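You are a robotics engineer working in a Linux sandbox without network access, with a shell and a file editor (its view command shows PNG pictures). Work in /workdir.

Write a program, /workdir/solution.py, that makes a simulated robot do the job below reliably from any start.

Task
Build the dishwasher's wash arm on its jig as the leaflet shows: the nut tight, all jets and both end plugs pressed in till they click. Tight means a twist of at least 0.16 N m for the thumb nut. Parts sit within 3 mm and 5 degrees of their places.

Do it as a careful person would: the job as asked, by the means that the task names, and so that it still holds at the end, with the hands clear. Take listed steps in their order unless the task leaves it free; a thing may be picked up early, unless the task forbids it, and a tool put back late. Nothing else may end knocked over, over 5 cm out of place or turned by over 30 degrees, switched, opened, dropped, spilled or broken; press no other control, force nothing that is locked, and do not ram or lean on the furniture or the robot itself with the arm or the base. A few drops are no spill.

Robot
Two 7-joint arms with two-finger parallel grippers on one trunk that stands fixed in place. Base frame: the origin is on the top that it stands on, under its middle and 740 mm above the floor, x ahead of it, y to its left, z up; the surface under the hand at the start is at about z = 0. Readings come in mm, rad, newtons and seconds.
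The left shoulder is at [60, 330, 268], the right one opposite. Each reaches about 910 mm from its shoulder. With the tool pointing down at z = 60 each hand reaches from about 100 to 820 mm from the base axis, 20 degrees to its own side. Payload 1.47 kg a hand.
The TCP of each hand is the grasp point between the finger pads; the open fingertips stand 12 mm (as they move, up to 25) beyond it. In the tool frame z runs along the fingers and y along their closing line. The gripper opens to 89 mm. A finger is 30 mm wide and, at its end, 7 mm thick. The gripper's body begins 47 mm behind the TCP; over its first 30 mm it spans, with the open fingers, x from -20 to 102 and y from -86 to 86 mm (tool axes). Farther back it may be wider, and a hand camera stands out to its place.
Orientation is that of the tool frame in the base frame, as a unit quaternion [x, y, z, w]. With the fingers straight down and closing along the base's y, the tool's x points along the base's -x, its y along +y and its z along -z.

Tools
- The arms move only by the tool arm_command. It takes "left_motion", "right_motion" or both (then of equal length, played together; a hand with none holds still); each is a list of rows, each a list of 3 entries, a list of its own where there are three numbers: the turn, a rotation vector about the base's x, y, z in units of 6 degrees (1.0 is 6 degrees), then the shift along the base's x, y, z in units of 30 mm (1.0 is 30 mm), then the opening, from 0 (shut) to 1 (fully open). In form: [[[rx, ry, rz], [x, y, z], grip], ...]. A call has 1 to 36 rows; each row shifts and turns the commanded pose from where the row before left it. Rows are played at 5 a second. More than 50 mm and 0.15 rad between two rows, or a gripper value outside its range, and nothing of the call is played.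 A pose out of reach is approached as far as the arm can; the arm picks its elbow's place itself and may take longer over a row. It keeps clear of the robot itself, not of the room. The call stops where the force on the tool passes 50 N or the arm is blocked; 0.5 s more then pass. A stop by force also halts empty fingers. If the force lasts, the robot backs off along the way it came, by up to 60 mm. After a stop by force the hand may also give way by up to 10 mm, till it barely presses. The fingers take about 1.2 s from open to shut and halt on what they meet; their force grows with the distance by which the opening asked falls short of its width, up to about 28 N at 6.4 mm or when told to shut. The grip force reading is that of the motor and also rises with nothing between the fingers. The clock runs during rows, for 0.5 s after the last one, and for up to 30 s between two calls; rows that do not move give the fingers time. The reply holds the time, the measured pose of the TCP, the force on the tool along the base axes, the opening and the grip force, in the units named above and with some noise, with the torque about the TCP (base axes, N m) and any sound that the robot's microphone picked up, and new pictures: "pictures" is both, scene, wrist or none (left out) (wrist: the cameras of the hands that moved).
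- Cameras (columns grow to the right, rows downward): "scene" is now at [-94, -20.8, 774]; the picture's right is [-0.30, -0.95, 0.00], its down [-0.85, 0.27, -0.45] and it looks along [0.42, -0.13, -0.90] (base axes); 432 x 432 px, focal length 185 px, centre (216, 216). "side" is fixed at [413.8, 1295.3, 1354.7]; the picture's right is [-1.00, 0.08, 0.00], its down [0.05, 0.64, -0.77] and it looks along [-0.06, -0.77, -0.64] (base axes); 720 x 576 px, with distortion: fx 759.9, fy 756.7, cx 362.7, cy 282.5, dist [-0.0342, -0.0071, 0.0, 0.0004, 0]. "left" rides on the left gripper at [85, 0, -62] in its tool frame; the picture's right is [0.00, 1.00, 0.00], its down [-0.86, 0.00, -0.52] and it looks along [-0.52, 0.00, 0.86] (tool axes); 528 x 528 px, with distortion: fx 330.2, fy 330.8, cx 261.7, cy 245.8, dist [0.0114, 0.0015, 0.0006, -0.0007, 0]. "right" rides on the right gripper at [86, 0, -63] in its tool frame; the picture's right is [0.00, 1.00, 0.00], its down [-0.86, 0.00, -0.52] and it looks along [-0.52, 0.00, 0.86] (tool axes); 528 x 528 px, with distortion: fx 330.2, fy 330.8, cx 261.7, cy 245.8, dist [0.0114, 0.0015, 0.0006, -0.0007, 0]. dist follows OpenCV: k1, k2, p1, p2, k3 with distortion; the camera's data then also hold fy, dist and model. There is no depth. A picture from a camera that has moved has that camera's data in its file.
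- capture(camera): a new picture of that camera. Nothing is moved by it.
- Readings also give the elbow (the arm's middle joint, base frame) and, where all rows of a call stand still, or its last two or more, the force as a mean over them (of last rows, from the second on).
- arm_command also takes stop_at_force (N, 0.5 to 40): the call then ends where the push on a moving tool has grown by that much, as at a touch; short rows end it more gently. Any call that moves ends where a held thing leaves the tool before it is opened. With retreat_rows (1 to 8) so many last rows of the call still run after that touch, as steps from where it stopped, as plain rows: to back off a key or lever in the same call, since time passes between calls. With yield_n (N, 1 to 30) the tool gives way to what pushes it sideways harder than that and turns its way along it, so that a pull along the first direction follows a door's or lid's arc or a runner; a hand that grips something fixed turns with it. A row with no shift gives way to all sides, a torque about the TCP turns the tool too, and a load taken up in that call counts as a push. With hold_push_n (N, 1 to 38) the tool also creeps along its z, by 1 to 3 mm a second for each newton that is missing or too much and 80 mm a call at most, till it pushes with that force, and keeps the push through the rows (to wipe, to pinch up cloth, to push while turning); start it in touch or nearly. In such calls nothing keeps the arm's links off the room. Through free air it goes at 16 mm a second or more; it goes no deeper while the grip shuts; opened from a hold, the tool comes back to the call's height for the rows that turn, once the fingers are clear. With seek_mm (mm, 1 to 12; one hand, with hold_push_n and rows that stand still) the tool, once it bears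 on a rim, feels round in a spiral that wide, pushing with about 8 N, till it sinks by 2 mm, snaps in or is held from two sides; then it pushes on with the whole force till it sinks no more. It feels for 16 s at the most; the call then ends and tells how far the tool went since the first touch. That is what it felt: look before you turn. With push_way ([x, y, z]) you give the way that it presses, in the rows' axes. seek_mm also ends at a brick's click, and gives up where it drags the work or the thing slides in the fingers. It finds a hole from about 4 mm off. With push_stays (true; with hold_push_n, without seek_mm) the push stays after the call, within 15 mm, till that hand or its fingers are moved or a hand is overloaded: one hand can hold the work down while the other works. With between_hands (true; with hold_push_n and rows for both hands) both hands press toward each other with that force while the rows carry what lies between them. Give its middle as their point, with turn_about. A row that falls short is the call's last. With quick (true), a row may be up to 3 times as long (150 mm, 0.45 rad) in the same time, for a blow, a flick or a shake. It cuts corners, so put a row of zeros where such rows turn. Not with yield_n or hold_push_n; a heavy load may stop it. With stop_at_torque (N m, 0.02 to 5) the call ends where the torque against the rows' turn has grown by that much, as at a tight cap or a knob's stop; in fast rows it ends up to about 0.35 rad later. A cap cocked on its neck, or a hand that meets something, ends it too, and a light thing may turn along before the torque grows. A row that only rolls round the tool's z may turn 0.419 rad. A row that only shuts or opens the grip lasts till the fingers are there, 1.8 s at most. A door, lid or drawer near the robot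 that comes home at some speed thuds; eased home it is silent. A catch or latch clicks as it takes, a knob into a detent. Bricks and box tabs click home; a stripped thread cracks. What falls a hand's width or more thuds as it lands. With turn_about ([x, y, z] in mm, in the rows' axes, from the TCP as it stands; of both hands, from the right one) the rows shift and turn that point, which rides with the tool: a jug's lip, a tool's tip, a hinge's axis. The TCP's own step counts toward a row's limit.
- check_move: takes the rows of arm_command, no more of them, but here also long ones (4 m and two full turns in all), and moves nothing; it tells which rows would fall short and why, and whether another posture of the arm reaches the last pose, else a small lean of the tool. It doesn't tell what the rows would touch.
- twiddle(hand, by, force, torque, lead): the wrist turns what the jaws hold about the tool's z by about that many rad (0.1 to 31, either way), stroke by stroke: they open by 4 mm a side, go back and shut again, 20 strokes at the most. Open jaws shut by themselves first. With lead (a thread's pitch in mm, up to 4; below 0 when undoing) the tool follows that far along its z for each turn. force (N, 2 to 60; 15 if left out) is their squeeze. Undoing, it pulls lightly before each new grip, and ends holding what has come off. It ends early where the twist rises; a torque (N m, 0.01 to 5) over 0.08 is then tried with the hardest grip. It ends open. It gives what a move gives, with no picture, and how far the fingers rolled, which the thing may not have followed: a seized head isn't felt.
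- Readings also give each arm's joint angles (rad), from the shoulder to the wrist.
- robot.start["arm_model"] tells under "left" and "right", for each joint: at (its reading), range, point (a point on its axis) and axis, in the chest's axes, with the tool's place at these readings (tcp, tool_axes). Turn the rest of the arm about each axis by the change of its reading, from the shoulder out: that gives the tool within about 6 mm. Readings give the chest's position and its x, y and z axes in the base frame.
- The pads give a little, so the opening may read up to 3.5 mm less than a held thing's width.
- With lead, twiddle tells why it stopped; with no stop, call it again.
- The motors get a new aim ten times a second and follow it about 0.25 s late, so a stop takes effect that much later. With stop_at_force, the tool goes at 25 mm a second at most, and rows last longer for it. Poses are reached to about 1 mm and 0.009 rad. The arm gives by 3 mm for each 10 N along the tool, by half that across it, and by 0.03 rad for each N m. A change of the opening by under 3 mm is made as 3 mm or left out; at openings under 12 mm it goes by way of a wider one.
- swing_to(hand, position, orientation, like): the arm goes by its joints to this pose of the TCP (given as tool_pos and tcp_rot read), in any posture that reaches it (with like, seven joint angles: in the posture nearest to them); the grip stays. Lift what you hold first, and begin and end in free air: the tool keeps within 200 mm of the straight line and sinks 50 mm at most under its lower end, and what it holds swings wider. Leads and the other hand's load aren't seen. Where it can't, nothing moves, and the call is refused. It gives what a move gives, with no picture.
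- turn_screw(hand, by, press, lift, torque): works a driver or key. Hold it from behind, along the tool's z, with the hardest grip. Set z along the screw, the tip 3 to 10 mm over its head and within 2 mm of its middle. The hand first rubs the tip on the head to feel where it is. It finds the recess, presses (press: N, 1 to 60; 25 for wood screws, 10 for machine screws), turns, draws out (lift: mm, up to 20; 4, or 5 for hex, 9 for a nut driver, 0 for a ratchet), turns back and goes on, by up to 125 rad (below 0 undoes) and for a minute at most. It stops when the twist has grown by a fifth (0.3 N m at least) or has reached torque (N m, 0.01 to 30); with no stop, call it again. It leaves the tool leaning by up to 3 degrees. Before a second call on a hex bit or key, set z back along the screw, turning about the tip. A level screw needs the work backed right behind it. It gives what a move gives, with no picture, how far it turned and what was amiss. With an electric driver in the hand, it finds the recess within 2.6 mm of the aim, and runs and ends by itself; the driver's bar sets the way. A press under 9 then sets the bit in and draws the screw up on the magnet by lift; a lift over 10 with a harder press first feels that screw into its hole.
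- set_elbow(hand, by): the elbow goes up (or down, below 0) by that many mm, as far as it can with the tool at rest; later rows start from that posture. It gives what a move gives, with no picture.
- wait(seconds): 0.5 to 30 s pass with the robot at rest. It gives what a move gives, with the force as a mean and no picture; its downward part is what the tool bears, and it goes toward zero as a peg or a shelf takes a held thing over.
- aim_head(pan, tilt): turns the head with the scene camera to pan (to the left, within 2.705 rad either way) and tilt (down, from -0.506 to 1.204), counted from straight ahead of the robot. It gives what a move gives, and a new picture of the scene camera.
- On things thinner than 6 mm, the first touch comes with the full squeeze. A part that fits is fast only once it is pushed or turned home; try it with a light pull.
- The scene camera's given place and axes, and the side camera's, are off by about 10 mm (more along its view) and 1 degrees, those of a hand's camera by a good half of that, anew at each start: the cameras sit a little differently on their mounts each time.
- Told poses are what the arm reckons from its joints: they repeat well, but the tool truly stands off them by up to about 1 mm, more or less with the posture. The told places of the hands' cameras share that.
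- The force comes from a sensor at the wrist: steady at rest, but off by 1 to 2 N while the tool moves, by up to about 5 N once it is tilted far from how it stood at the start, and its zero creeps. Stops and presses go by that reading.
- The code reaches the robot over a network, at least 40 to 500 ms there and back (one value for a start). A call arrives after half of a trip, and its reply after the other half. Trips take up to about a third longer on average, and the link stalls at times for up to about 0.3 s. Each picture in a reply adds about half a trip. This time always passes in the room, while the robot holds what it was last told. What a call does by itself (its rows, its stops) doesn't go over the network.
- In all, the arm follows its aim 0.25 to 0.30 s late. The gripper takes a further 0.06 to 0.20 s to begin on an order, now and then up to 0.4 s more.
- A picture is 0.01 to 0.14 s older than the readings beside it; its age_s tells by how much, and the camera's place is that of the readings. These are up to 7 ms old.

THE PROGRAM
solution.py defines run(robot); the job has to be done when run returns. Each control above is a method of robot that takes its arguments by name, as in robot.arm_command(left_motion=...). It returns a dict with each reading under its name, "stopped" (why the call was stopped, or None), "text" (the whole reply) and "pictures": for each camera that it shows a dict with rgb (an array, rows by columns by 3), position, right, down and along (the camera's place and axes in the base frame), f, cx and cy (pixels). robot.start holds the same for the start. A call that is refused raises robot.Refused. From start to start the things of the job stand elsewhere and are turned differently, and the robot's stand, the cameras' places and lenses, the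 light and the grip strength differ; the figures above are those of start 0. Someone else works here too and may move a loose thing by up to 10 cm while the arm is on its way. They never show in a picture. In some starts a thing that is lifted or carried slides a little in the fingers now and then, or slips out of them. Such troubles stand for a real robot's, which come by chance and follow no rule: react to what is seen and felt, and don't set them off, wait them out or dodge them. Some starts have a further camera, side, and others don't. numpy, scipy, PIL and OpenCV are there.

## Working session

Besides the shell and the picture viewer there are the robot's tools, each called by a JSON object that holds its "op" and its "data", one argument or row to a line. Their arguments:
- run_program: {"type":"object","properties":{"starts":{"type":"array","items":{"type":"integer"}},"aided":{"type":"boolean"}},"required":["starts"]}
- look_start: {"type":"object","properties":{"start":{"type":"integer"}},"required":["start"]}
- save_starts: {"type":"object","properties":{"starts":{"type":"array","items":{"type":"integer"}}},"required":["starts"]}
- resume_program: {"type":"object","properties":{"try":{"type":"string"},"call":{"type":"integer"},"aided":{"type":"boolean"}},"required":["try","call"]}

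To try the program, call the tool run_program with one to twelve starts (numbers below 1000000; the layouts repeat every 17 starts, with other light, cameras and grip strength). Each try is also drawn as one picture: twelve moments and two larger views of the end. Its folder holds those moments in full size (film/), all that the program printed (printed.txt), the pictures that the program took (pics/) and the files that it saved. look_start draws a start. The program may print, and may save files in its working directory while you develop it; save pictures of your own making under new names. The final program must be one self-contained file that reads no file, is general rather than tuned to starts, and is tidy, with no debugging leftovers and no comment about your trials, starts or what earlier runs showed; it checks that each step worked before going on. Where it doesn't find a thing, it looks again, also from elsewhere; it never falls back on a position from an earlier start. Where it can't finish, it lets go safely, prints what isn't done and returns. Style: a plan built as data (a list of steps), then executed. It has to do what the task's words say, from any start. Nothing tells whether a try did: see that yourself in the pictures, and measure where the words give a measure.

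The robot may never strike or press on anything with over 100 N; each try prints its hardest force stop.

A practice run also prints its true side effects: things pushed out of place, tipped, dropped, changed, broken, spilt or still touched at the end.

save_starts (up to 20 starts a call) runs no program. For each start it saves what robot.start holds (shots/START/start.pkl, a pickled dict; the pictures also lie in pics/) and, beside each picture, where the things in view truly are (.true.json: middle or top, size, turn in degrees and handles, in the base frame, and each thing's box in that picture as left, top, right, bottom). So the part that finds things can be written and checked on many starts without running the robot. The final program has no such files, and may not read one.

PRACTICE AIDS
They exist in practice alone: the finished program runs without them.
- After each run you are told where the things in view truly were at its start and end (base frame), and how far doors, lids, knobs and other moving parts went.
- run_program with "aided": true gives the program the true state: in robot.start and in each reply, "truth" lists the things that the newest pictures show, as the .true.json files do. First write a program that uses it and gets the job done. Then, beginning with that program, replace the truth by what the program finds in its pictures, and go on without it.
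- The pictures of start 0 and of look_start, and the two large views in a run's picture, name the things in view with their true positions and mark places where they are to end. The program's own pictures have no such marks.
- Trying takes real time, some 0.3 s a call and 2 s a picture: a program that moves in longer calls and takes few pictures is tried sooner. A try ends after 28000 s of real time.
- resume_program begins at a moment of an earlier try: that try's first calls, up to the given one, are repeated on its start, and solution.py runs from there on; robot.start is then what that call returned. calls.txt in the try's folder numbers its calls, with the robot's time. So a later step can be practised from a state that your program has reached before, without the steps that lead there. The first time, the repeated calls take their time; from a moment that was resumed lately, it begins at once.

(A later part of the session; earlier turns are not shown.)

```bash
cd /workdir && cat dev/p1.py
```

```text
"""Builds the dishwasher's wash arm on its jig, as the leaflet shows.

The job is the list PLAN at the end of this file. Everything is found with the two hand
cameras, which are first calibrated on the holes of the wash arm. Lengths are in mm and angles
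in degrees, in the robot's base frame unless said otherwise.
"""
import itertools
from dataclasses import dataclass

import cv2
import numpy as np
from scipy.ndimage import map_coordinates
from scipy.optimize import least_squares
from scipy.spatial.transform import Rotation

# ------------------------------------------------------------------------------------ geometry

UP = np.array([0.0, 0.0, 1.0])
TOOL_DOWN = np.diag([-1.0, 1.0, -1.0])


def unit(v):
    return np.asarray(v, float) / np.linalg.norm(v, axis=-1, keepdims=True)


def wrap(angle):
    return (angle + 180) % 360 - 180


def bearing(v):
    return np.degrees(np.arctan2(v[1], v[0]))


def heading(angle):
    return np.array([np.cos(np.radians(angle)), np.sin(np.radians(angle)), 0.0])


def turn(rotvec):
    return Rotation.from_rotvec(np.radians(rotvec)).as_matrix()


def turn_onto(a, b):
    """The smallest rotation that takes direction a to direction b."""
    axis = np.cross(a, b)
    size = np.linalg.norm(axis)
    if size < 1e-9:
        return np.eye(3) if np.dot(a, b) > 0 else turn(180 * unit(np.cross(a, [0.6, 0.8, 0.01])))
    return turn(axis / size * np.degrees(np.arctan2(size, np.dot(a, b))))


def attitude(yaw, pitch=0.0, roll=0.0):
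    """A tool orientation. At yaw 0 the camera looks along +x; pitch swings the fingers that way."""
    return Rotation.from_euler("ZYX", [yaw, -pitch, roll], degrees=True).as_matrix() @ TOOL_DOWN


def angles(R):
    """The yaw, pitch and roll of a tool orientation."""
    return Rotation.from_matrix(R @ TOOL_DOWN).as_euler("ZYX", degrees=True) * [1, -1, 1]


class Pose:
    """A position p and a rotation matrix R. Calling it carries points out of its frame."""

    def __init__(self, p=(0, 0, 0), R=np.eye(3)):
        self.p, self.R = np.array(p, float), np.array(R, float)

    def __call__(self, points):
        return np.asarray(points, float) @ self.R.T + self.p

    def __mul__(self, other):
        return Pose(self(other.p), self.R @ other.R)

    def inverse(self):
        return Pose(-self.R.T @ self.p, self.R.T)

    def shifted(self, shift):
        return Pose(self.p + shift, self.R)

    def at_height(self, z):
        return Pose([*self.p[:2], z], self.R)

    def error_to(self, other):
        swing = Rotation.from_matrix(other.R @ self.R.T).magnitude()
        return np.linalg.norm(other.p - self.p), np.degrees(swing)

    @property
    def axis(self):
        return self.R[:, 2]


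def flat_pose(x, y, z, yaw):
    return Pose([x, y, z], turn(yaw * UP))


class Solid:
    """An obstacle: a box between two corners in a frame, widened in x and y by a radius."""

    def __init__(self, frame, low, high, radius=0.0):
        self.local = frame.inverse()
        self.middle, self.half = np.add(low, high) / 2, np.abs(np.subtract(high, low)) / 2
        self.radius = radius

    def distance(self, points):
        q = np.abs(self.local(points) - self.middle) - self.half
        side = (np.linalg.norm(np.maximum(q[:, :2], 0), axis=1)
                + np.minimum(q[:, :2].max(1), 0) - self.radius)
        return (np.hypot(np.maximum(side, 0), np.maximum(q[:, 2], 0))
                + np.minimum(np.maximum(side, q[:, 2]), 0))


def post(frame, radius, bottom, top):
    return Solid(frame, (0, 0, bottom), (0, 0, top), radius)


def clearance(points, solids, enough=25.0):
    """The least distance from the points to the solids, up to `enough`."""
    middle = (points.min(0) + points.max(0)) / 2
    reach = np.linalg.norm(points - middle, axis=1).max() + enough
    near = [s for s in solids if s.distance(middle[None])[0] < reach]
    return min([enough] + [s.distance(points).min() for s in near])


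def box_points(low, high, spacing):
    """Points all over the faces of a box."""
    ticks = [np.linspace(a, b, int(abs(b - a) / spacing) + 2) for a, b in zip(low, high)]
    grid = np.stack(np.meshgrid(*ticks), -1).reshape(-1, 3)
    return grid[(np.isclose(grid, low) | np.isclose(grid, high)).any(1)]


# ----------------------------------------------------------------------------------- the things

@dataclass(frozen=True)
class Kind:
    """A turned part. Its frame has z along its axis and the origin on the face that bears."""
    name: str
    colour: str
    radius: float
    height: float
    top_radius: float
    taper: float = 0.0
    stem_radius: float = 0.0
    stem: float = 0.0

    def pieces(self):
        """The corners of its convex pieces."""
        head = [(self.radius, 0), (self.radius, self.height - self.taper),
                (self.top_radius, self.height)]
        stem = [(self.stem_radius, -self.stem), (self.stem_radius, 0)]
        rim = heading_fan(32)
        return [np.concatenate([r * rim + z * UP for r, z in profile])
                for profile in ([head, stem] if self.stem else [head])]


def heading_fan(count):
    return np.array([heading(a) for a in np.arange(count) * 360 / count])


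RING = Kind("bearing ring", "brown", 15.4, 9, 15.4)
NUT = Kind("thumb nut", "green", 17.8, 18, 17.8)
BLUE_JET = Kind("blue jet", "blue", 8.5, 16, 4.5, 4, 4.2, 10)
ORANGE_JET = Kind("orange jet", "orange", 10.5, 16, 6.5, 4, 5.8, 10)
PLUG = Kind("end plug", "black", 10.4, 21, 8.9, 1.5, 5.6, 12)
WASH_ARM = Kind("wash arm", "steel", 27, 24, 27)

# The wash arm and the jig have their long side along their y.
ARM_END = 190.0
ARM_HOLES = {0: 6.3, 42: 4.6, -42: 4.6, 77: 4.6, -77: 4.6, 112: 4.6, -112: 4.6,
             152: 6.3, -152: 6.3}
ARM_WIDTHS = ((70, 27), (110, 23), (ARM_END, 19))
PLATE_TOP, COLLAR_TOP, COLLAR_RADIUS, SPINDLE_TOP = 10.0, 30.0, 19.0, 84.0
ARM_SEAT = COLLAR_TOP + RING.height
ARM_TOP = ARM_SEAT + WASH_ARM.height
TRAY_TOP = 16.0


@dataclass(eq=False)
class Part:
    kind: Kind
    pose: Pose
    fitted: bool = False

    @property
    def middle(self):
        return self.pose((self.kind.height - self.kind.stem) / 2 * UP)

    @property
    def lying(self):
        return abs(self.pose.axis[2]) < 0.7

    def solids(self):
        kind = self.kind
        if kind is WASH_ARM:
            return [Solid(self.pose, (-w, -y, 0), (w, y, kind.height)) for y, w in ARM_WIDTHS]
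        return [post(self.pose, kind.radius, 0, kind.height),
                post(self.pose, kind.stem_radius, -kind.stem, 0)]

    def points(self):
        """Points on its surface, in its own frame."""
        if self.kind is WASH_ARM:
            return np.concatenate([box_points((-w, -y, 0), (w, y, self.kind.height), 12)
                                   for y, w in ARM_WIDTHS])
        return np.concatenate(self.kind.pieces())[::2]


def jig_solids(jig):
    solids = [Solid(jig, (-40, -160, 0), (40, 160, PLATE_TOP)), post(jig, COLLAR_RADIUS, 0, COLLAR_TOP),
              post(jig, 6, 0, SPINDLE_TOP)]
    for end in (-1, 1):
        solids.append(Solid(jig, (-25, 125 * end, 0), (25, 145 * end, ARM_SEAT)))
        solids += [Solid(jig, (17 * s, 125 * end, 0), (25 * s, 145 * end, 56)) for s in (-1, 1)]
    return solids


def leaflet_solids(foot):
    """The leaflet on its stand; `foot` is the middle of its lower edge, with x pointing back."""
    sheet = foot * Pose(R=turn([0, 27, 0]))
    return [Solid(sheet, (0, -215, 0), (25, 215, 300)), Solid(foot, (135, -215, 0), (200, 215, 265)),
            Solid(foot, (70, -215, 0), (200, 215, 120))]


SHOULDERS = {"left": np.array([60.0, 330.0, 0.0]), "right": np.array([60.0, -330.0, 0.0])}
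ROBOT_SOLIDS = [Solid(Pose(), (-60, -29, 0), (80, 29, 102)), post(Pose(), 57, 0, 20),
                Solid(Pose(), (-150, -30, 0), (30, 30, 750)),
                *(post(Pose(p), 66, 0, 330) for p in SHOULDERS.values())]


def fingertip(opening):
    """How far the fingertips stand beyond the TCP."""
    return np.interp(opening, [0, 18, 31, 44, 62, 89], [24.3, 25.3, 25.1, 23.8, 20.6, 12.4])


def finger_boxes(opening):
    """The corners of the boxes that make up both fingers, in the tool frame."""
    h, tip = opening / 2, fingertip(opening)
    finger = [(15, h + 7, tip - 14, tip), (15, h + 12, tip - 38, tip - 14),
              (15, h + 20, tip - 52, tip - 38), (18, h + 36, tip - 62, tip - 52),
              (20, min(h + 52, 86), tip - 95, tip - 62)]
    return [((-x, side * h, z0), (x, side * y, z1)) for x, y, z0, z1 in finger for side in (-1, 1)]


HAND_POINTS = np.concatenate([box_points(low, high, 11) for low, high in (
    ((-20, -52, -77), (37, 52, -47)), ((-38, -52, -170), (38, 52, -77)),
    ((-58, -25, -115), (-38, 25, -78)), ((70, -16, -102), (116, 16, -52)),
    ((38, -16, -125), (70, 16, -75)), ((-48, -48, -300), (48, 48, -170)))])


def gripper_points(opening):
    return np.concatenate([HAND_POINTS] + [box_points(*box, 7) for box in finger_boxes(opening)])
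```

```bash
cd /workdir && cat dev/p2.py dev/dbg.py dev/s1run.py
```

```text
# --------------------------------------------------------------------------------------- motion

FULL_OPENING = 88.8
REACH = 700.0


class Trouble(Exception):
    """Something did not go as planned; the step may be tried again."""


class Dropped(Trouble):
    """The held part has left the fingers."""


class Hand:
    """One arm with its gripper. Moves are reckoned from the measured pose and then checked."""

    def __init__(self, robot, side, readings):
        self.robot, self.side, self.readings = robot, side, readings
        self.shoulder = SHOULDERS[side]
        self.opening = FULL_OPENING
        self.mount = np.zeros(6)
        self.part = None
        self.hold = None

    def reading(self, name):
        return np.array(self.readings[f"{self.side}_{name}"], float)

    @property
    def pose(self):
        return Pose(self.reading("tool_pos"), Rotation.from_quat(self.reading("tcp_rot")).as_matrix())

    @property
    def width(self):
        return float(self.reading("gripper_width"))

    def twist(self, pose):
        """The wrist's turn in a pose, from 0 at one end of its travel to 360 at the other."""
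        return (angles(pose.R)[0] - bearing(pose.p - self.shoulder)) % 360

    def span(self, point):
        return np.linalg.norm((point - self.shoulder)[:2])

    def order(self, control, **arguments):
        reply = getattr(self.robot, control)(**arguments)
        self.readings.update(reply)
        if self.part and "left the tool" in (reply["stopped"] or ""):
            raise Dropped(f"the {self.part.kind.name} slipped out")
        return reply

    def play(self, rows, **options):
        for first in range(0, len(rows), 36):
            reply = self.order("arm_command", **{f"{self.side}_motion": rows[first:first + 36]},
                               **options)
            if reply["stopped"]:
                break
        return reply

    def row(self, shift=(0, 0, 0), swing=(0, 0, 0)):
        return [[float(a) / 6 for a in swing], [float(a) / 30 for a in shift],
                self.opening / FULL_OPENING]

    def rows(self, poses):
        rows = []
        for a, b in zip([self.pose] + poses, poses):
            rows.append(self.row(b.p - a.p, Rotation.from_matrix(b.R @ a.R.T).as_rotvec(degrees=True)))
        return rows

    def path(self, corners, step=45.0, unwind=True):
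        """Poses through the corners. With `unwind` the wrist turns the way that its travel allows."""
        poses, here = [], self.pose
        wrist = np.degrees(self.reading("joint angles")[6]) * (1 if self.side == "left" else -1)
        twist = wrist + 180 + wrap(self.twist(here) - wrist - 180)
        for there in corners:
            change = wrap(self.twist(there) - twist)
            if unwind and not -8 < twist + change < 368:
                change = self.twist(there) - twist
            sweep = wrap(bearing(there.p - self.shoulder) - bearing(here.p - self.shoulder))
            start, end = angles(here.R), angles(there.R)
            end[0] = start[0] + change + sweep
            count = int(max(np.linalg.norm(there.p - here.p) / step,
                            np.linalg.norm(end - start) / 8)) + 1
            poses += [Pose(here.p + (there.p - here.p) * k, attitude(*(start + (end - start) * k)))
                      for k in np.arange(1, count + 1) / count]
            here, twist = there, twist + change
        return poses

    def can_follow(self, poses):
        rows = self.rows(poses[:-1][::len(poses) // 34 + 1] + poses[-1:])
        try:
            return "fall short" not in self.robot.check_move(**{f"{self.side}_motion": rows})["text"]
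        except self.robot.Refused:
            return False

    def follow(self, poses, **options):
        return self.play(self.rows(poses) + [self.row()], **options)

    def go(self, goal, within=2.5, step=45.0):
        """Moves straight to a pose in free air and corrects until it is there."""
        for _ in range(5):
            distance, swing = self.pose.error_to(goal)
            if distance <= within and swing <= max(0.3, within / 2):
                return
            reply = self.follow(self.path([goal], step, unwind=False))
            if reply["stopped"]:
                raise Trouble(f"the {self.side} hand was stopped: {reply['stopped']}")
        distance, swing = self.pose.error_to(goal)
        if distance > within + 1.5 or swing > 2:
            raise Trouble(f"the {self.side} hand did not reach its goal")

    def shift(self, shift, step=45.0, **options):
        count = int(np.linalg.norm(shift) / step) + 1
        return self.play([self.row(np.asarray(shift) / count)] * count + [self.row()], **options)

    def feel(self, shift, force=5.0, step=4.0):
        """Moves slowly until it touches. Returns whether it did."""
        return bool(self.shift(shift, step, stop_at_force=force)["stopped"])

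    def jaws(self, opening):
        self.opening = float(np.clip(opening, 0, FULL_OPENING))
        self.play([self.row()] * 3)

    def body(self):
        """Points on the hand and on what it holds, in the tool frame."""
        points = gripper_points(self.width if self.part else self.opening)
        return np.concatenate([points, self.hold(self.part.points())]) if self.part else points

import pickle, traceback
np.set_printoptions(precision=1,suppress=True,linewidth=200)
_log=None
def LOG(*a):
    global _log
    _log=_log or open('log.txt','w')
    print(*a,file=_log,flush=True)
def EV(*a): LOG('!!',*a)
class Spy:
    def __init__(s,robot): s._r=robot; s.start=robot.start; s.Refused=robot.Refused; s._n=0
    def __getattr__(s,name):
        def f(**k):
            r=getattr(s._r,name)(**k); s._n+=1
            side='left' if 'left_motion' in k or k.get('hand')=='left' else 'right'
            opts={a:b for a,b in k.items() if 'motion' not in a}
            extra=[l for l in r['text'].split('\n') if not l.startswith(('time_s','left_','right_','chest','head'))]
            if 'time_s' in r and name!='capture':
                g=lambda n:np.array(r[side+'_'+n])
                LOG(f"#{s._n} {r['time_s']:.1f} {side[0]} {name[:5]} n{len(k.get(side+'_motion',[]))} {opts or ''} p{g('tool_pos')} a{angles(Rotation.from_quat(g('tcp_rot')).as_matrix())} F{g('contact_force')} w{g('gripper_width')} j{g('joint angles')}",*extra)
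            elif name=='check_move':
                if 'short' in r['text']: LOG(f'#{s._n} check',r['text'])
            else: LOG(f'#{s._n}',name,opts)
            return r
        return f
def run(robot):
    try: Job(Spy(robot)).run()
    except Exception: EV(traceback.format_exc())
```

```bash
cd /workdir && cat dev/p3.py
```

```text
# --------------------------------------------------------------------------------------- vision

def corners(low, high):
    return np.array(list(itertools.product(*zip(low, high))), float)


def disc(radius, z=0.0):
    return radius * heading_fan(32) + z * UP


class View:
    """A picture from a hand's camera, balanced so that the work top is white."""

    def __init__(self, picture, tool, width, mount):
        u, _, vt = np.linalg.svd(np.array([picture[k] for k in ("right", "down", "along")]).T)
        self.told, self.tool = Pose(picture["position"], u @ vt), tool
        self.focal = np.array([picture["f"], picture.get("fy", picture["f"])])
        self.centre = np.array([picture["cx"], picture["cy"]]) - 0.5
        self.lens = np.array(picture.get("dist", np.zeros(5)), float)
        rgb = cv2.GaussianBlur(picture["rgb"].astype(np.float32), (0, 0), 0.8)
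        grey = rgb.mean(2)
        low, high = np.percentile(grey, [60, 90])
        rgb /= np.median(rgb[(grey >= low) & (grey <= high)], 0)
        red, green, blue = np.moveaxis(rgb, 2, 0)
        self.light = rgb.mean(2)
        self.warmth = (red - blue) / (3 * self.light + 0.15)
        self.greenness = (green - (red + blue) / 2) / (3 * self.light + 0.15)
        self.ground = cv2.morphologyEx(self.light, cv2.MORPH_CLOSE, np.ones((71, 71), np.uint8))
        self.remount(mount)
        boxes = finger_boxes(width) + [((-20, -52, -70), (37, 52, -47))]
        self.fingers = self.paint([tool(corners(*box)) for box in boxes], 4 if mount.any() else 16)

    def remount(self, mount):
        """Corrects the camera's told place by a shift and a turn in its own axes."""
        self.camera = self.told * Pose(mount[:3], turn(mount[3:6]))
        self.local = self.camera.inverse()

    def distort(self, flat):
        k1, k2, p1, p2, k3 = self.lens
        x, y = np.clip(flat[..., 0], -1.2, 1.2), np.clip(flat[..., 1], -1.2, 1.2)
        r = x * x + y * y
        radial = r * (k1 + r * (k2 + r * k3))
        return np.stack([x * radial + 2 * p1 * x * y + p2 * (r + 2 * x * x),
                         y * radial + p1 * (r + 2 * y * y) + 2 * p2 * x * y], -1)

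    def project(self, points):
        q = self.local(points)
        flat = q[..., :2] / np.maximum(q[..., 2:], 5)
        return (flat + self.distort(flat)) * self.focal + self.centre

    def on_level(self, pixels, z):
        """Where the rays through the pixels meet a level plane."""
        flat = seen = (np.asarray(pixels, float) - self.centre) / self.focal
        for _ in range(4):
            flat = seen - self.distort(flat)
        ray = np.concatenate([flat, np.ones_like(flat[..., :1])], -1) @ self.camera.R.T
        return self.camera.p + ray * (z - self.camera.p[2]) / np.minimum(ray[..., 2:], -0.05)

    def area(self, pixels, middle, z):
        """The area that a patch of pixels covers on a level plane."""
        spot, right, down = self.on_level(middle + [[0, 0], [1, 0], [0, 1]], z)
        return pixels.sum() * np.linalg.norm(np.cross(right - spot, down - spot))

    def paint(self, pieces, grow=0):
        """The pixels that convex pieces cover."""
        mask = np.zeros(self.light.shape, np.uint8)
        for piece in pieces:
            hull = cv2.convexHull(np.round(self.project(piece) * 4).astype(np.int32))
            cv2.fillConvexPoly(mask, hull, 1, shift=2)
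        brush = cv2.getStructuringElement(cv2.MORPH_ELLIPSE, (2 * grow + 1, 2 * grow + 1))
        return cv2.dilate(mask, brush) > 0

    def shows(self, pixels, hidden):
        """Which of the pixels lie in the picture and are not hidden."""
        limit = np.array(hidden.shape[::-1]) - 4
        column, row = np.clip(np.round(pixels), 0, limit).astype(int).T
        return ((pixels > 3) & (pixels < limit)).all(-1) & ~hidden[row, column]

    def evidence(self, colour):
        """An image that is positive on things of this colour."""
        if colour == "black":
            return 0.45 - self.light / np.maximum(self.ground, 0.7)
        return {"blue": np.minimum(-self.warmth - 0.11, 0.2 - 4 * self.greenness),
                "orange": self.warmth - 0.2, "brown": self.warmth - 0.075,
                "green": self.greenness - 0.065}[colour]


def blobs(mask, smallest):
    """The box (left, top, width, height), middle and pixels of each patch in a mask."""
    _, labels, stats, middles = cv2.connectedComponentsWithStats(mask.astype(np.uint8))
    return [(stats[k, :4], middles[k], labels == k)
            for k in range(1, len(stats)) if stats[k, 4] >= smallest]


def outline(view, pieces, pose):
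    """Points of a model that lie on its outline in a view, with the outward normals there."""
    flats = [view.project(pose(piece)).astype(np.float32) for piece in pieces]
    hulls = [cv2.convexHull(flat, returnPoints=False)[:, 0] for flat in flats]
    anchors, normals = [], []
    for piece, flat, hull in zip(pieces, flats, hulls):
        others = [f[h] for f, h in zip(flats, hulls) if f is not flat]
        for a, b in zip(hull, np.roll(hull, -1)):
            edge = flat[b] - flat[a]
            normal = np.array([edge[1], -edge[0]]) / (np.linalg.norm(edge) + 1e-6)
            normal *= np.sign(normal @ (flat[a] - flat.mean(0)))
            count = min(int(np.linalg.norm(edge) / 3) + 1, 30)
            for k in (np.arange(count) + 0.5) / count:
                pixel = tuple(map(float, flat[a] + k * edge))
                if all(cv2.pointPolygonTest(other, pixel, True) < -1.5 for other in others):
                    anchors.append(piece[a] + k * (piece[b] - piece[a]))
                    normals.append(normal)
    return np.reshape(anchors, (-1, 3)), np.reshape(normals, (-1, 2))


def steepest_fall(image, pixels, normals, reach):
    """Along each normal, the nearby point where the image falls most steeply."""
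    steps = np.arange(-reach - 1, reach + 1.01, 0.25)
    line = pixels[:, None] + steps[None, :, None] * normals[:, None]
    values = map_coordinates(image, [line[..., 1], line[..., 0]], order=1, mode="nearest")
    fall = values[:, :-8] - values[:, 8:]
    peak = np.maximum(fall - 0.7 * fall.max(1, keepdims=True), 0) + 1e-9
    peak *= np.abs(np.arange(fall.shape[1]) - fall.argmax(1)[:, None]) <= 5
    return pixels + normals * (peak @ steps[4:-4] / peak.sum(1))[:, None]


def fit_outline(sights, pieces, pose_of, start, reaches=(4, 2, 2), spread=30.0):
    """Fits a model to the edges in some views.

    Each sight is a view, an image that is high inside the model, and the pixels to ignore.
    `pose_of` gives the model's pose for some values, which begin at `start` and are expected
    within `spread` of zero. Returns the values and the share of the outline that agrees.
    """
    values, agreement = np.array(start, float), 0.0
    for reach in reaches:
        marks, total = [], 0
        for view, image, hidden in sights:
            anchors, normals = outline(view, pieces, pose_of(values))
            pixels = view.project(pose_of(values)(anchors))
            seen = view.shows(pixels + 2 * normals, hidden) & view.shows(pixels - 2 * normals, hidden)
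            total += len(anchors)
            if seen.sum() >= 6:
                marks.append((view, anchors[seen], normals[seen],
                              steepest_fall(image, pixels[seen], normals[seen], reach)))
        if not marks:
            return values, 0.0

        def misfit(x):
            pose = pose_of(x)
            return np.concatenate([((view.project(pose(anchors)) - edges) * normals).sum(1)
                                   for view, anchors, normals, edges in marks] + [x / spread])

        result = least_squares(misfit, values, loss="cauchy", f_scale=0.6, max_nfev=25)
        values = result.x
        agreement = (np.abs(result.fun[:-len(values)]) < 1.0).sum() / total
    return values, agreement


def sight_hole(view, pose, radius, hidden, reaches=(3, 2)):
    """The true middle of a dark hole that is expected in the xy plane of a pose, or None."""
    values, agreement = fit_outline([(view, -view.light, hidden)], [disc(radius)],
                                    lambda x: pose * Pose([*x, 0]), [0, 0], reaches)
    return pose([*values, 0]) if agreement > 0.7 else None


# The wash arm is known by its row of holes.

def hole_pose(arm, y):
    return arm * Pose([0, y, WASH_ARM.height])


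def find_wash_arm(view, level, near=None):
    """Looks for the wash arm lying at a level. Returns its pose and the pixel of each hole seen."""
    top, spots = level + WASH_ARM.height, []
    for (_, _, width, height), middle, pixels in blobs((view.light < 0.55 * view.ground) & ~view.fingers, 15):
        if 35 < view.area(pixels, middle, top) < 190 and pixels.sum() > 0.55 * width * height:
            spots.append(view.on_level(middle, top))
    spots, rows = np.reshape(spots, (-1, 3)), np.array(sorted(ARM_HOLES))
    best, best_score = None, 3.4 if near else 6.0
    for a, b in itertools.combinations(spots, 2):
        a, b = (a, b) if a[1] < b[1] else (b, a)
        length = np.linalg.norm(b - a)
        for first, last in itertools.combinations(rows, 2):
            if last - first < 100 or abs(length / (last - first) - 1) > 0.06:
                continue
            holes = a + (rows[:, None] - first) * (b - a) / (last - first)
            if near and np.linalg.norm((holes[4] - near.p)[:2]) > 20:
                continue
            gaps = np.linalg.norm(holes[:, None] - spots, axis=2)
            score = np.maximum(1 - (gaps.min(1) / 4) ** 2, 0).sum() - abs(length / (last - first) - 1)
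            if score > best_score:
                best, best_score = (flat_pose(*holes[4, :2], level, bearing(b - a) - 90), gaps), score
    if best is None:
        return None, {}
    pose, gaps = best
    if near and pose.R[:, 1] @ near.R[:, 1] < 0:
        pose, gaps = pose * Pose(R=turn(180 * UP)), gaps[::-1]
    seen = {}
    for y, gap in zip(rows, gaps):
        if gap.min() < 4:
            middle = sight_hole(view, Pose(spots[gap.argmin()]), ARM_HOLES[y], view.fingers)
            if middle is not None:
                seen[y] = view.project(middle)
    return (pose, seen) if len(seen) >= 3 else (None, {})


def adjust(sightings, arm, mount, free_mount):
    """Fits the wash arm's pose, and the camera's mount if it is free, to the holes seen.

    Returns the pose, the mount and the typical misfit in pixels.
    """
    def unpack(x):
        return (flat_pose(*(arm.p + x[:3]), bearing(arm.R[:, 0]) + x[3]),
                x[4:] if free_mount else mount)

    def misfit(x):
        pose, mounted = unpack(x)
        parts = [x[2:3] * (1.5 if free_mount else 20), x[4:7] / 30, x[7:] / 3]
        for view, seen in sightings:
            view.remount(mounted)
            holes = pose([[0, y, WASH_ARM.height] for y in seen])
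            parts.append((view.project(holes) - list(seen.values())).ravel())
        return np.concatenate(parts)

    start = np.concatenate([np.zeros(4), mount if free_mount else []])
    best = least_squares(misfit, start, loss="soft_l1", f_scale=0.5).x
    return *unpack(best), np.percentile(np.abs(misfit(best)), 75)


# The jig is a dark plate with a bright collar in its middle.

JIG_PIECES = [corners((-40, -160, 0), (40, 160, PLATE_TOP))] + [
    corners((-25, 125 * end, 0), (25, 145 * end, 56)) for end in (-1, 1)]
SPINDLE_PIECES = [np.concatenate([disc(radius, bottom), disc(radius, top)]) for radius, bottom, top
                  in ((COLLAR_RADIUS, COLLAR_TOP - 0.5, COLLAR_TOP), (7, COLLAR_TOP, SPINDLE_TOP))]


def find_jig(views, around):
    """The jig's pose from several views of the place around a point, or None."""
    step, ticks = 2.0, np.arange(-400, 401, 2.0)
    grid = np.stack(np.meshgrid(around[0] + ticks, around[1] + ticks, [PLATE_TOP]), -1)[:, :, 0]
    votes, count = np.zeros(grid.shape[:2], np.float32), np.zeros(grid.shape[:2], np.float32)
    for view in views:
        pixels = view.project(grid.reshape(-1, 3))
        seen = view.shows(pixels, view.fingers).reshape(votes.shape)
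        light = map_coordinates(view.light, pixels.T[::-1], order=0).reshape(votes.shape)
        votes += seen * np.where(light < 0.42, 1, -1)
        count += seen
    votes /= np.maximum(count, 1)
    offsets = np.stack(np.meshgrid(*[np.arange(-180, 181, step)] * 2, [0]), -1)[:, :, 0]
    found = []
    for yaw in range(-90, 90, 3):
        x, y, _ = np.abs(np.moveaxis(offsets @ turn(yaw * UP), 2, 0))
        plate = (x < 40) & (y < 160) & (np.hypot(x, y) > 28)
        pattern = (plate / plate.sum() - ((x < 54) & (y < 174) & ((x > 44) | (y > 164))) / 5000)
        _, score, _, (column, row) = cv2.minMaxLoc(cv2.filter2D(votes, -1, pattern.astype(np.float32)))
        found.append((score, flat_pose(*grid[row, column, :2], 0, yaw)))
    score, jig = max(found, key=lambda pair: pair[0])
    if score < 0.9:
        return None
    moved, _ = fit_outline([(view, -view.light, view.fingers) for view in views], JIG_PIECES[:1],
                           lambda x: jig * flat_pose(x[0], x[1], 0, x[2]), [0, 0, 0], (8, 4, 2))
    jig = jig * flat_pose(moved[0], moved[1], 0, moved[2])
    sights = [(view, view.light, view.fingers | view.paint([jig(SPINDLE_PIECES[1])], 1)) for view in views]
    moved, agreement = fit_outline(sights, SPINDLE_PIECES[:1], lambda x: jig * Pose(x), [0, 0, 0])
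    return jig * Pose(moved) if agreement > 0.3 else None


# The leaflet is known by its pictures of a blue and an orange jet, which stand side by side.

ICON_HEIGHT, ICON_GAP = 116.0, 79.5
BLUE_ICON = np.array([59.0, 135.0, 0.0])


def find_leaflet(views):
    """The pose of the middle of the leaflet's lower edge, or None."""
    icons, found = {"blue": [], "orange": []}, []
    for view, colour in itertools.product(views, icons):
        rim = np.pad(view.fingers[2:-2, 2:-2], 2, constant_values=True)
        for (_, _, width, height), middle, pixels in blobs(view.evidence(colour) > 0.03, 60):
            if (pixels.sum() > 0.55 * width * height and not (pixels & rim).any()
                    and 130 < view.area(pixels, middle, ICON_HEIGHT) < 420):
                icons[colour].append(view.on_level(middle, ICON_HEIGHT))
    for blue, orange in itertools.product(*icons.values()):
        yaw = wrap(bearing(blue - orange) - 90)
        if abs(np.linalg.norm(blue - orange) - ICON_GAP) < 5 and abs(yaw) < 35:
            found.append([*(blue - turn(yaw * UP) @ BLUE_ICON)[:2], 0, yaw])
    return flat_pose(*np.median(found, 0)) if found else None


# Small parts are known by their colour and outline.

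def resting_poses(kind, level):
    """The ways in which a part can rest at a level, each with a handicap if it is unusual."""
    in_hole = level in (TRAY_TOP, ARM_TOP)
    yield Pose((level + (0 if in_hole else kind.stem)) * UP), 0.04 if kind is PLUG else 0.0
    if kind.stem:
        yield Pose((level + kind.height) * UP, turn([180, 0, 0])), 0.04
    for yaw in range(0, 360 if kind.stem else 180, 15):
        yield (Pose((level + kind.radius) * UP, turn_onto(UP, heading(yaw))),
               0.0 if kind is PLUG else 0.04)


def find_parts(view, kind, hidden, levels):
    """The parts of one kind that a view shows, as (match, pose), the best match first.

    `levels(point)` gives the heights of the surfaces that are at a place.
    """
    image, pieces, found = view.evidence(kind.colour), kind.pieces(), []
    mask = cv2.morphologyEx(((image > 0) & ~hidden).astype(np.uint8), cv2.MORPH_OPEN, np.ones((3, 3), np.uint8))
    for (left, top, width, height), middle, pixels in blobs(mask, 50):
        size = view.focal[0] * 2 * kind.radius / view.local(view.on_level(middle, 10))[2]
        warmth = np.median(view.warmth[pixels])
        if not 0.5 < max(width, height) / size < 2.8 or (kind is RING and warmth > 0.3):
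            continue
        contours, _ = cv2.findContours(pixels.astype(np.uint8), cv2.RETR_EXTERNAL, cv2.CHAIN_APPROX_SIMPLE)
        filled = cv2.drawContours(np.zeros_like(mask), contours, -1, 1, -1) > 0
        margin = int(1.5 * size) + 4
        window = np.s_[max(top - margin, 0):top + height + margin, max(left - margin, 0):left + width + margin]
        votes = np.where(filled, 1, np.where(hidden, 0, -1))[window].astype(np.float32)

        def match(pose):
            model = view.paint([pose(piece) for piece in pieces]) & ~hidden
            return (model & filled).sum() / (model | filled).sum()

        def slid_onto_blob(pose):
            """The pose moved along its level to where its outline covers the blob best."""
            centre = Part(kind, pose).middle
            pose = pose.shifted(view.on_level(middle, centre[2]) - centre)
            model = view.paint([pose(piece) for piece in pieces])[window].astype(np.float32)
            shift = int(0.5 * size) + 1
            scores = cv2.matchTemplate(np.pad(votes, shift), model, cv2.TM_CCORR)
            best = np.array(cv2.minMaxLoc(scores)[3]) - shift
            return pose.shifted(view.on_level(middle + best, centre[2]) - view.on_level(middle, centre[2]))

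        trials = []
        for level in (0.0, PLATE_TOP, TRAY_TOP, ARM_TOP):
            if level in levels(view.on_level(middle, level + 8)):
                for pose, handicap in resting_poses(kind, level):
                    trial = slid_onto_blob(pose)
                    trials.append((match(trial) - handicap, trial))
        if not trials:
            continue
        rough = max(trials, key=lambda pair: pair[0])[1]

        def pose_of(x):
            return Pose(rough.p + [x[0], x[1], 0], turn(x[2] * UP) @ rough.R)

        pose = pose_of(fit_outline([(view, image, hidden)], pieces, pose_of, [0, 0, 0], (3, 2, 2))[0])
        shown = view.paint([pose(piece) for piece in pieces])
        found.append((match(pose) * min(1.0, 0.4 + (shown & ~hidden).sum() / (shown.sum() + 1)), pose))
    return sorted(found, key=lambda pair: -pair[0])
```

```bash
cd /workdir && cat dev/s1job.py
```

```text
HOVER = 118.0
PARKED = {"left": Pose([400, 420, 340], attitude(90)), "right": Pose([480, -500, 340], attitude(90))}

@dataclass
class Grasp:
    tool: Pose
    opening: float
    width: float
    cost: float

def grasps(part, fitting=True):
    kind = part.kind; width = 2*kind.radius
    def grasp(point, yaw, pitch, along, lowest, width, gap, cost):
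        R = attitude(yaw, pitch)
        corner = min((R @ [x - along, 0, 0])[2] for x in (-15, 15))
        depth = (point[2] + corner - lowest) / -R[2, 2]
        return Grasp(Pose(point - R @ [along, 0, fingertip(width) - depth], R), width + 2*gap, width, cost + abs(pitch) + 3*(7-gap))
    if kind is WASH_ARM:
        for yaw, gap, along in itertools.product((90, 270), (7, 4), (0, 15, -15)):
            yield grasp(part.middle, bearing(part.pose.R[:, 0]) + yaw, 0, along, part.pose.p[2] + 3, width, gap, abs(along))
    elif not part.lying:
        for yaw, pitch, gap in itertools.product(range(0, 360, 15), (0, -12, -24), (7, 3.5)):
            yield grasp(part.pose(4*UP), yaw, pitch, -pitch/3, part.pose.p[2] + (4 if kind is NUT else 1.8), width, gap, abs(wrap(yaw-90))/15)
    else:
        stem = bearing(-part.pose.axis)
        for gap in (7, 3.5):
            yield grasp(part.pose.p, stem, 0, -17, 1.8, width, gap, 0)
            if not fitting:
                for yaw, along in itertools.product((90, 270), (0, 6, -6)):
                    yield grasp(part.middle, stem + yaw, 0, along, 1.8, kind.height + kind.stem, gap, 10 + abs(along))

def tpose(t):
    n=t['name']; c=np.array(t['centre'],float)
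    if n=='wash arm': return Part(WASH_ARM, flat_pose(c[0],c[1],c[2]-12,(t['yaw']+180)%180-90))
    k={'bearing ring':RING,'thumb nut':NUT,'blue jet':BLUE_JET,'orange jet':ORANGE_JET,'end plug':PLUG}.get(n)
    if k is None: return None
    R=turn_onto(UP,-heading(t['yaw']+90)) if k is PLUG else np.eye(3)
    p=Part(k,Pose(c-R@((k.height-k.stem)/2*UP),R))
    if k is RING and c[2]<8: p.pose.p[2]=0
    p.tilt=t['tilt']
    return p

class Job:
    def __init__(s, robot):
        s.robot=robot; s.readings=dict(robot.start); s.left=Hand(robot,'left',s.readings); s.right=Hand(robot,'right',s.readings)
        s.parts=[q for q in map(tpose,robot.start['truth']) if q]; s.n=0
        J=[p.pose.p for p in s.parts if 'jet' in p.kind.name]
        s.jig=flat_pose(min(p[0] for p in J)+81,max(p[1] for p in J)+268,0,0)
        s.tray=Solid(s.jig.shifted([-15,-290,0]),(-90,-46,0),(90,46,16))
        l=[t for t in robot.start['truth'] if 'leaflet' in t['name'] and t['centre'][1]<100][0]
        s.leaflet=flat_pose(*l['centre'][:2],0,l['yaw']+90)*Pose([-96,0,0])
    def solids(s, *without):
        return ROBOT_SOLIDS+jig_solids(s.jig)+leaflet_solids(s.leaflet)+[s.tray]+[x for p in s.parts if p not in without for x in p.solids()]
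    def shot(s,hand,name):
        r=s.robot.capture(camera=hand.side); rec=dict(r['pictures'][hand.side]); s.n+=1
        rec.update(tool_pos=hand.reading('tool_pos'),tcp_rot=hand.reading('tcp_rot'),truth=r['truth'],width=hand.width,side=hand.side)
        pickle.dump(rec,open(f'{s.n:03d}_{name}.pkl','wb')); return r['truth']
    def near(s,truth,kind,p):
        c=[t for t in truth if t['name']==kind.name]
        return min(c,key=lambda t:np.linalg.norm(t['centre']-p)) if c else None
    def travel(s, hand, goal):
        solids=s.solids(hand.part); body=hand.body(); here=hand.pose
        room=min(12,clearance(here(body),solids),clearance(goal(body),solids))-1
        lane=s.jig.p[0]-70
        for level,detour in itertools.product((0,200,340),(False,True)):
            a,b=here.at_height(max(level,here.p[2])),goal.at_height(max(level,goal.p[2]))
            corners=[a,Pose([lane,*a.p[1:]],a.R),Pose([lane,*b.p[1:]],b.R),b,goal] if detour else [a,b,goal]
            if all(clearance(p(body),solids)>=room for p in hand.path(corners,20)):
                poses=hand.path(corners)
                if hand.can_follow(poses):
                    r=hand.follow(poses)
                    if r['stopped']: raise Trouble(r['stopped'])
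                    return hand.go(goal)
        raise Trouble('no route')
    def ranked(s,hand,part,fitting=True,extra=()):
        solids=s.solids(part)+list(extra); out=[]
        for g in grasps(part,fitting):
            body=gripper_points(g.opening); room=clearance(g.tool(body),solids,8)
            tw=hand.twist(g.tool)
            if room>=1 and hand.span(g.tool.p)<REACH:
                room=min(room,clearance(g.tool.at_height(HOVER)(body),solids,8))
                if room>=1: out.append((g.cost+(8-room)*(1 if 'jet' in part.kind.name else 5)+3*max(0,abs(tw-180)-155),g))
        return [g for _,g in sorted(out,key=lambda x:x[0])]
    def pick(s,hand,part,fitting=True):
        for attempt in range(3):
            G=s.ranked(hand,part,fitting)
            for g in G[:12]:
                if hand.can_follow(hand.path([g.tool.at_height(HOVER),g.tool])): break
            else: raise Trouble(f'no grasp of {len(G)}')
            hand.opening=g.opening
            s.travel(hand,g.tool.at_height(HOVER))
            truth=s.shot(hand,part.kind.name[:6].replace(' ','')+'_pre')
            if s.refresh(truth,part): continue
            hand.go(g.tool.shifted(28*UP),within=0.6)
            if hand.feel(g.tool.p-hand.pose.p,6): 
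                EV('touch on descent',part.kind.name,hand.pose.p-g.tool.p)
            hand.jaws(0)
            if abs(hand.width-g.width)>4:
                EV('bad width',part.kind.name,hand.width); hand.jaws(g.opening); hand.go(g.tool.at_height(HOVER)); s.refresh(s.shot(hand,'miss'),part); continue
            hand.part=part; hand.hold=hand.pose.inverse()*part.pose; hand.hold.p[1]-=hand.hold((part.kind.height-part.kind.stem)/2*UP)[1]
            s.t0=s.readings['time_s']
            s.check(hand,'held')
            hand.go(hand.pose.at_height(HOVER))
            return
        raise Trouble('pick failed')
    def refresh(s,truth,part):
        others=[p for p in s.parts if p is not part and p.kind is part.kind]
        c=[q for q in map(tpose,truth) if q and q.kind is part.kind and all(np.linalg.norm(q.middle-o.middle)>8 for o in others)]
        if not c: 
            c=[q for q in map(tpose,s.robot.capture(camera='scene')['truth']) if q and q.kind is part.kind and all(np.linalg.norm(q.middle-o.middle)>8 for o in others)]
        if not c: raise Trouble('lost')
        q=min(c,key=lambda q:np.linalg.norm(q.middle-part.middle)); d=q.middle-part.middle
        if np.linalg.norm(d)>2.5:
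            EV('MOVED',part.kind.name,d,'axis',part.pose.R[:,2],q.pose.R[:,2],'tilt',getattr(q,'tilt',0)); part.pose=q.pose; return True
    def check(s,hand,tag):
        part=hand.part; exp=(hand.pose*hand.hold)((part.kind.height-part.kind.stem)/2*UP)
        t=s.near(s.shot(hand,part.kind.name[:6].replace(' ','')+'_'+tag),part.kind,exp)
        if t is None: EV('not seen',part.kind.name,tag); return
        d=hand.pose.R.T@(t['centre']-exp)
        LOG('check',part.kind.name,tag,d,t['tilt'],t['yaw'],hand.width)
        if np.linalg.norm(d)>2.2 or abs(t['tilt']-(90 if part.kind is PLUG else 0))>2: EV('SLID',part.kind.name,tag,d,'tilt',t['tilt'],'yaw',t['yaw'],'w',hand.width)
        if np.linalg.norm(d)>2.2 and np.linalg.norm(d)<20: hand.hold.p+=d*[1,0,1]
    def tool_for(s,hand,seat,yaws):
        best=None; body=gripper_points(hand.width+12); solids=s.solids(hand.part)
        for y in yaws:
            tool=seat*Pose(R=turn(y*UP))*hand.hold.inverse()
            cost=5*(8-clearance(tool(body),solids,8))+abs(wrap(angles(tool.R)[0]-90))/15+3*max(0,abs(hand.twist(tool)-180)-150)
            if best is None or cost<best[0]: best=cost,y
        return seat*Pose(R=turn(best[1]*UP))
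    def release(s,hand,seat):
        part=hand.part; hand.part=None; part.pose=seat
        hand.jaws(hand.width+12); hand.go(hand.pose.at_height(max(HOVER,hand.pose.p[2]+35)))
    def spindle(s,hand,part,z):
        s.pick(hand,part)
        seat=s.tool_for(hand,s.jig.shifted(z*UP),(0,180) if part.kind is WASH_ARM else range(0,360,15))
        up=(SPINDLE_TOP+10-z)*UP
        s.travel(hand,(seat*hand.hold.inverse()).shifted(up+6*UP)); s.check(hand,'hover')
        goal=seat*hand.hold.inverse(); hand.go(goal.shifted(up),within=0.35)
        if part.kind is NUT:
            hand.feel(-16*UP,4,2); LOG('nut touch',hand.pose.p-goal.p)
            hand.part=None
            for i in range(5):
                r=hand.order('twiddle',hand=hand.side,by=31,force=20,torque=0.25,lead=1.25)
                if r['stopped']: break
            LOG('nut',hand.pose.p-goal.p); part.pose=seat; hand.opening=hand.width; hand.go(hand.pose.shifted(40*UP))
        else:
            for i in range(4):
                hand.feel((goal.p[2]-3-hand.pose.p[2])*UP,5); gap=hand.pose.p[2]-goal.p[2]
                if gap<1.5: break
                EV('caught',part.kind.name,gap)
                hand.play([hand.row()]*3,hold_push_n=8,seek_mm=3)
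            s.release(hand,seat)
        part.fitted=True
    def press(s,hand,part,seat):
        s.pick(hand,part)
        if part.kind is PLUG:
            tool=Pose(R=attitude(bearing(-seat.axis))); seat=Pose(seat.p,tool.R@hand.hold.R)
            out=(part.kind.stem+6)*seat.axis
            s.travel(hand,(seat*hand.hold.inverse()).shifted(out).at_height(HOVER))
        else:
            seat=s.tool_for(hand,seat,range(0,360,15)); out=(part.kind.stem+6)*seat.axis
            s.travel(hand,(seat*hand.hold.inverse()).shifted(out+14*UP))
        s.check(hand,'hover')
        goal=seat*hand.hold.inverse(); hand.go(goal.shifted(out),within=0.35); way=-seat.axis
        left=lambda:(goal.p-hand.pose.p)@way
        hand.feel(way*(left()-2),5,2); LOG('first touch',left())
        if left()>part.kind.stem-2:
            EV('rim',part.kind.name,left())
            r=hand.play([hand.row()]*3,hold_push_n=10,seek_mm=3,push_way=list(way))
        r=hand.shift(way*(left()+12),2,stop_at_force=30)
        if 'snap' not in r['text']: EV('no snap',part.kind.name,left(),hand.reading('contact_force'))
        LOG('pressed',left(),hand.reading('contact_force'))
        f=-hand.reading('contact_force')@way
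        if f>4: hand.shift(-way*f*(0.15 if part.kind is PLUG else 0.3))
        s.release(hand,seat); part.fitted=True
    def relocate(s,part):
        hand=s.left; s.pick(hand,part,False)
        others=s.solids(part)
        spots=[s.jig([x,y,0]) for x in range(-120,41,20) for y in range(250,361,20)]
        spot=max(spots,key=lambda p:clearance(p[None]+[0,0,4],others,70)-0.02*np.linalg.norm(p-part.pose.p))
        seat=Pose([*spot[:2],part.pose.p[2]],turn(-bearing(-part.pose.axis)*UP)@part.pose.R if part.lying else part.pose.R)
        goal=seat*hand.hold.inverse(); s.travel(hand,goal.at_height(HOVER)); hand.go(goal.shifted(15*UP)); hand.feel(-18*UP,4)
        s.release(hand,hand.pose*hand.hold); EV('relocated',part.kind.name)
    def loose(s,kind,key): 
        c=[p for p in s.parts if p.kind is kind and not p.fitted]
        if not c: raise Trouble('none left')
        return min(c,key=key)
    def attempt(s,hand,f):
        try: f()
        except Dropped as e:
            part=hand.part; hand.part=None; at=hand.pose.p; part.fitted=True
            hand.jaws(88.8); hand.go(hand.pose.at_height(230)); truth=s.shot(hand,'drop'); truth+=s.robot.capture(camera='scene')['truth']
            others=[p for p in s.parts if p is not part and p.kind is part.kind]
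            c={str((list(np.array(t['centre'])-s.jig.p),t['tilt'],t['yaw'])).replace('np.float64','') for t in truth if t['name']==part.kind.name and all(np.linalg.norm(t['centre']-o.middle)>6 for o in others)}
            EV('DROP',part.kind.name,'tcp',at-s.jig.p,'from',part.pose.p-s.jig.p,'dt',round(s.readings['time_s']-s.t0,1),'->',c)
            if part.kind is WASH_ARM: raise
        except Trouble as e:
            EV('TROUBLE',e)
            if hand.part: raise
    def run(s):
        L,R=s.left,s.right
        R.go(Pose([max(330,R.pose.p[0]),max(-500,R.pose.p[1]),R.pose.p[2]],R.pose.R))
        for h in (R,L):
            h.go(h.pose.at_height(max(340,h.pose.p[2]))); s.travel(h,PARKED[h.side])
        s.travel(L,Pose([350,100,300],attitude(0,-15)))
        for t in s.shot(L,'survey'):
            q=tpose(t)
            if q and all(np.linalg.norm(q.middle-p.middle)>8 for p in s.parts): s.parts.append(q)
        mounted=Part(WASH_ARM,s.jig.shifted(ARM_SEAT*UP)).solids()
        for p in s.parts:
            if p.kind in (PLUG,) and not s.ranked(R,p,True,mounted): s.attempt(L,lambda:s.relocate(p))
        near=lambda p:np.linalg.norm(p.pose.p-s.jig.p)
        for kind,z in ((RING,30),(WASH_ARM,39),(RING,63),(NUT,72)):
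            s.attempt(L,lambda:s.spindle(L,s.loose(kind,near),z))
        s.travel(L,PARKED['left'])
        for kind,y in [(BLUE_JET,y) for y in (112,77,42,-42,-77,-112)]+[(ORANGE_JET,152),(ORANGE_JET,-152)]:
            s.attempt(R,lambda:s.press(R,s.loose(kind,near),s.jig.shifted([0,y,ARM_TOP])))
        for e in (1,-1):
            s.attempt(R,lambda:s.press(R,s.loose(PLUG,near),s.jig*Pose([0,e*ARM_END,51],turn_onto(UP,[0,e,0]))))
        s.travel(R,Pose(s.jig([-30,0,300]),attitude(0,-15))); s.shot(R,'final')
```

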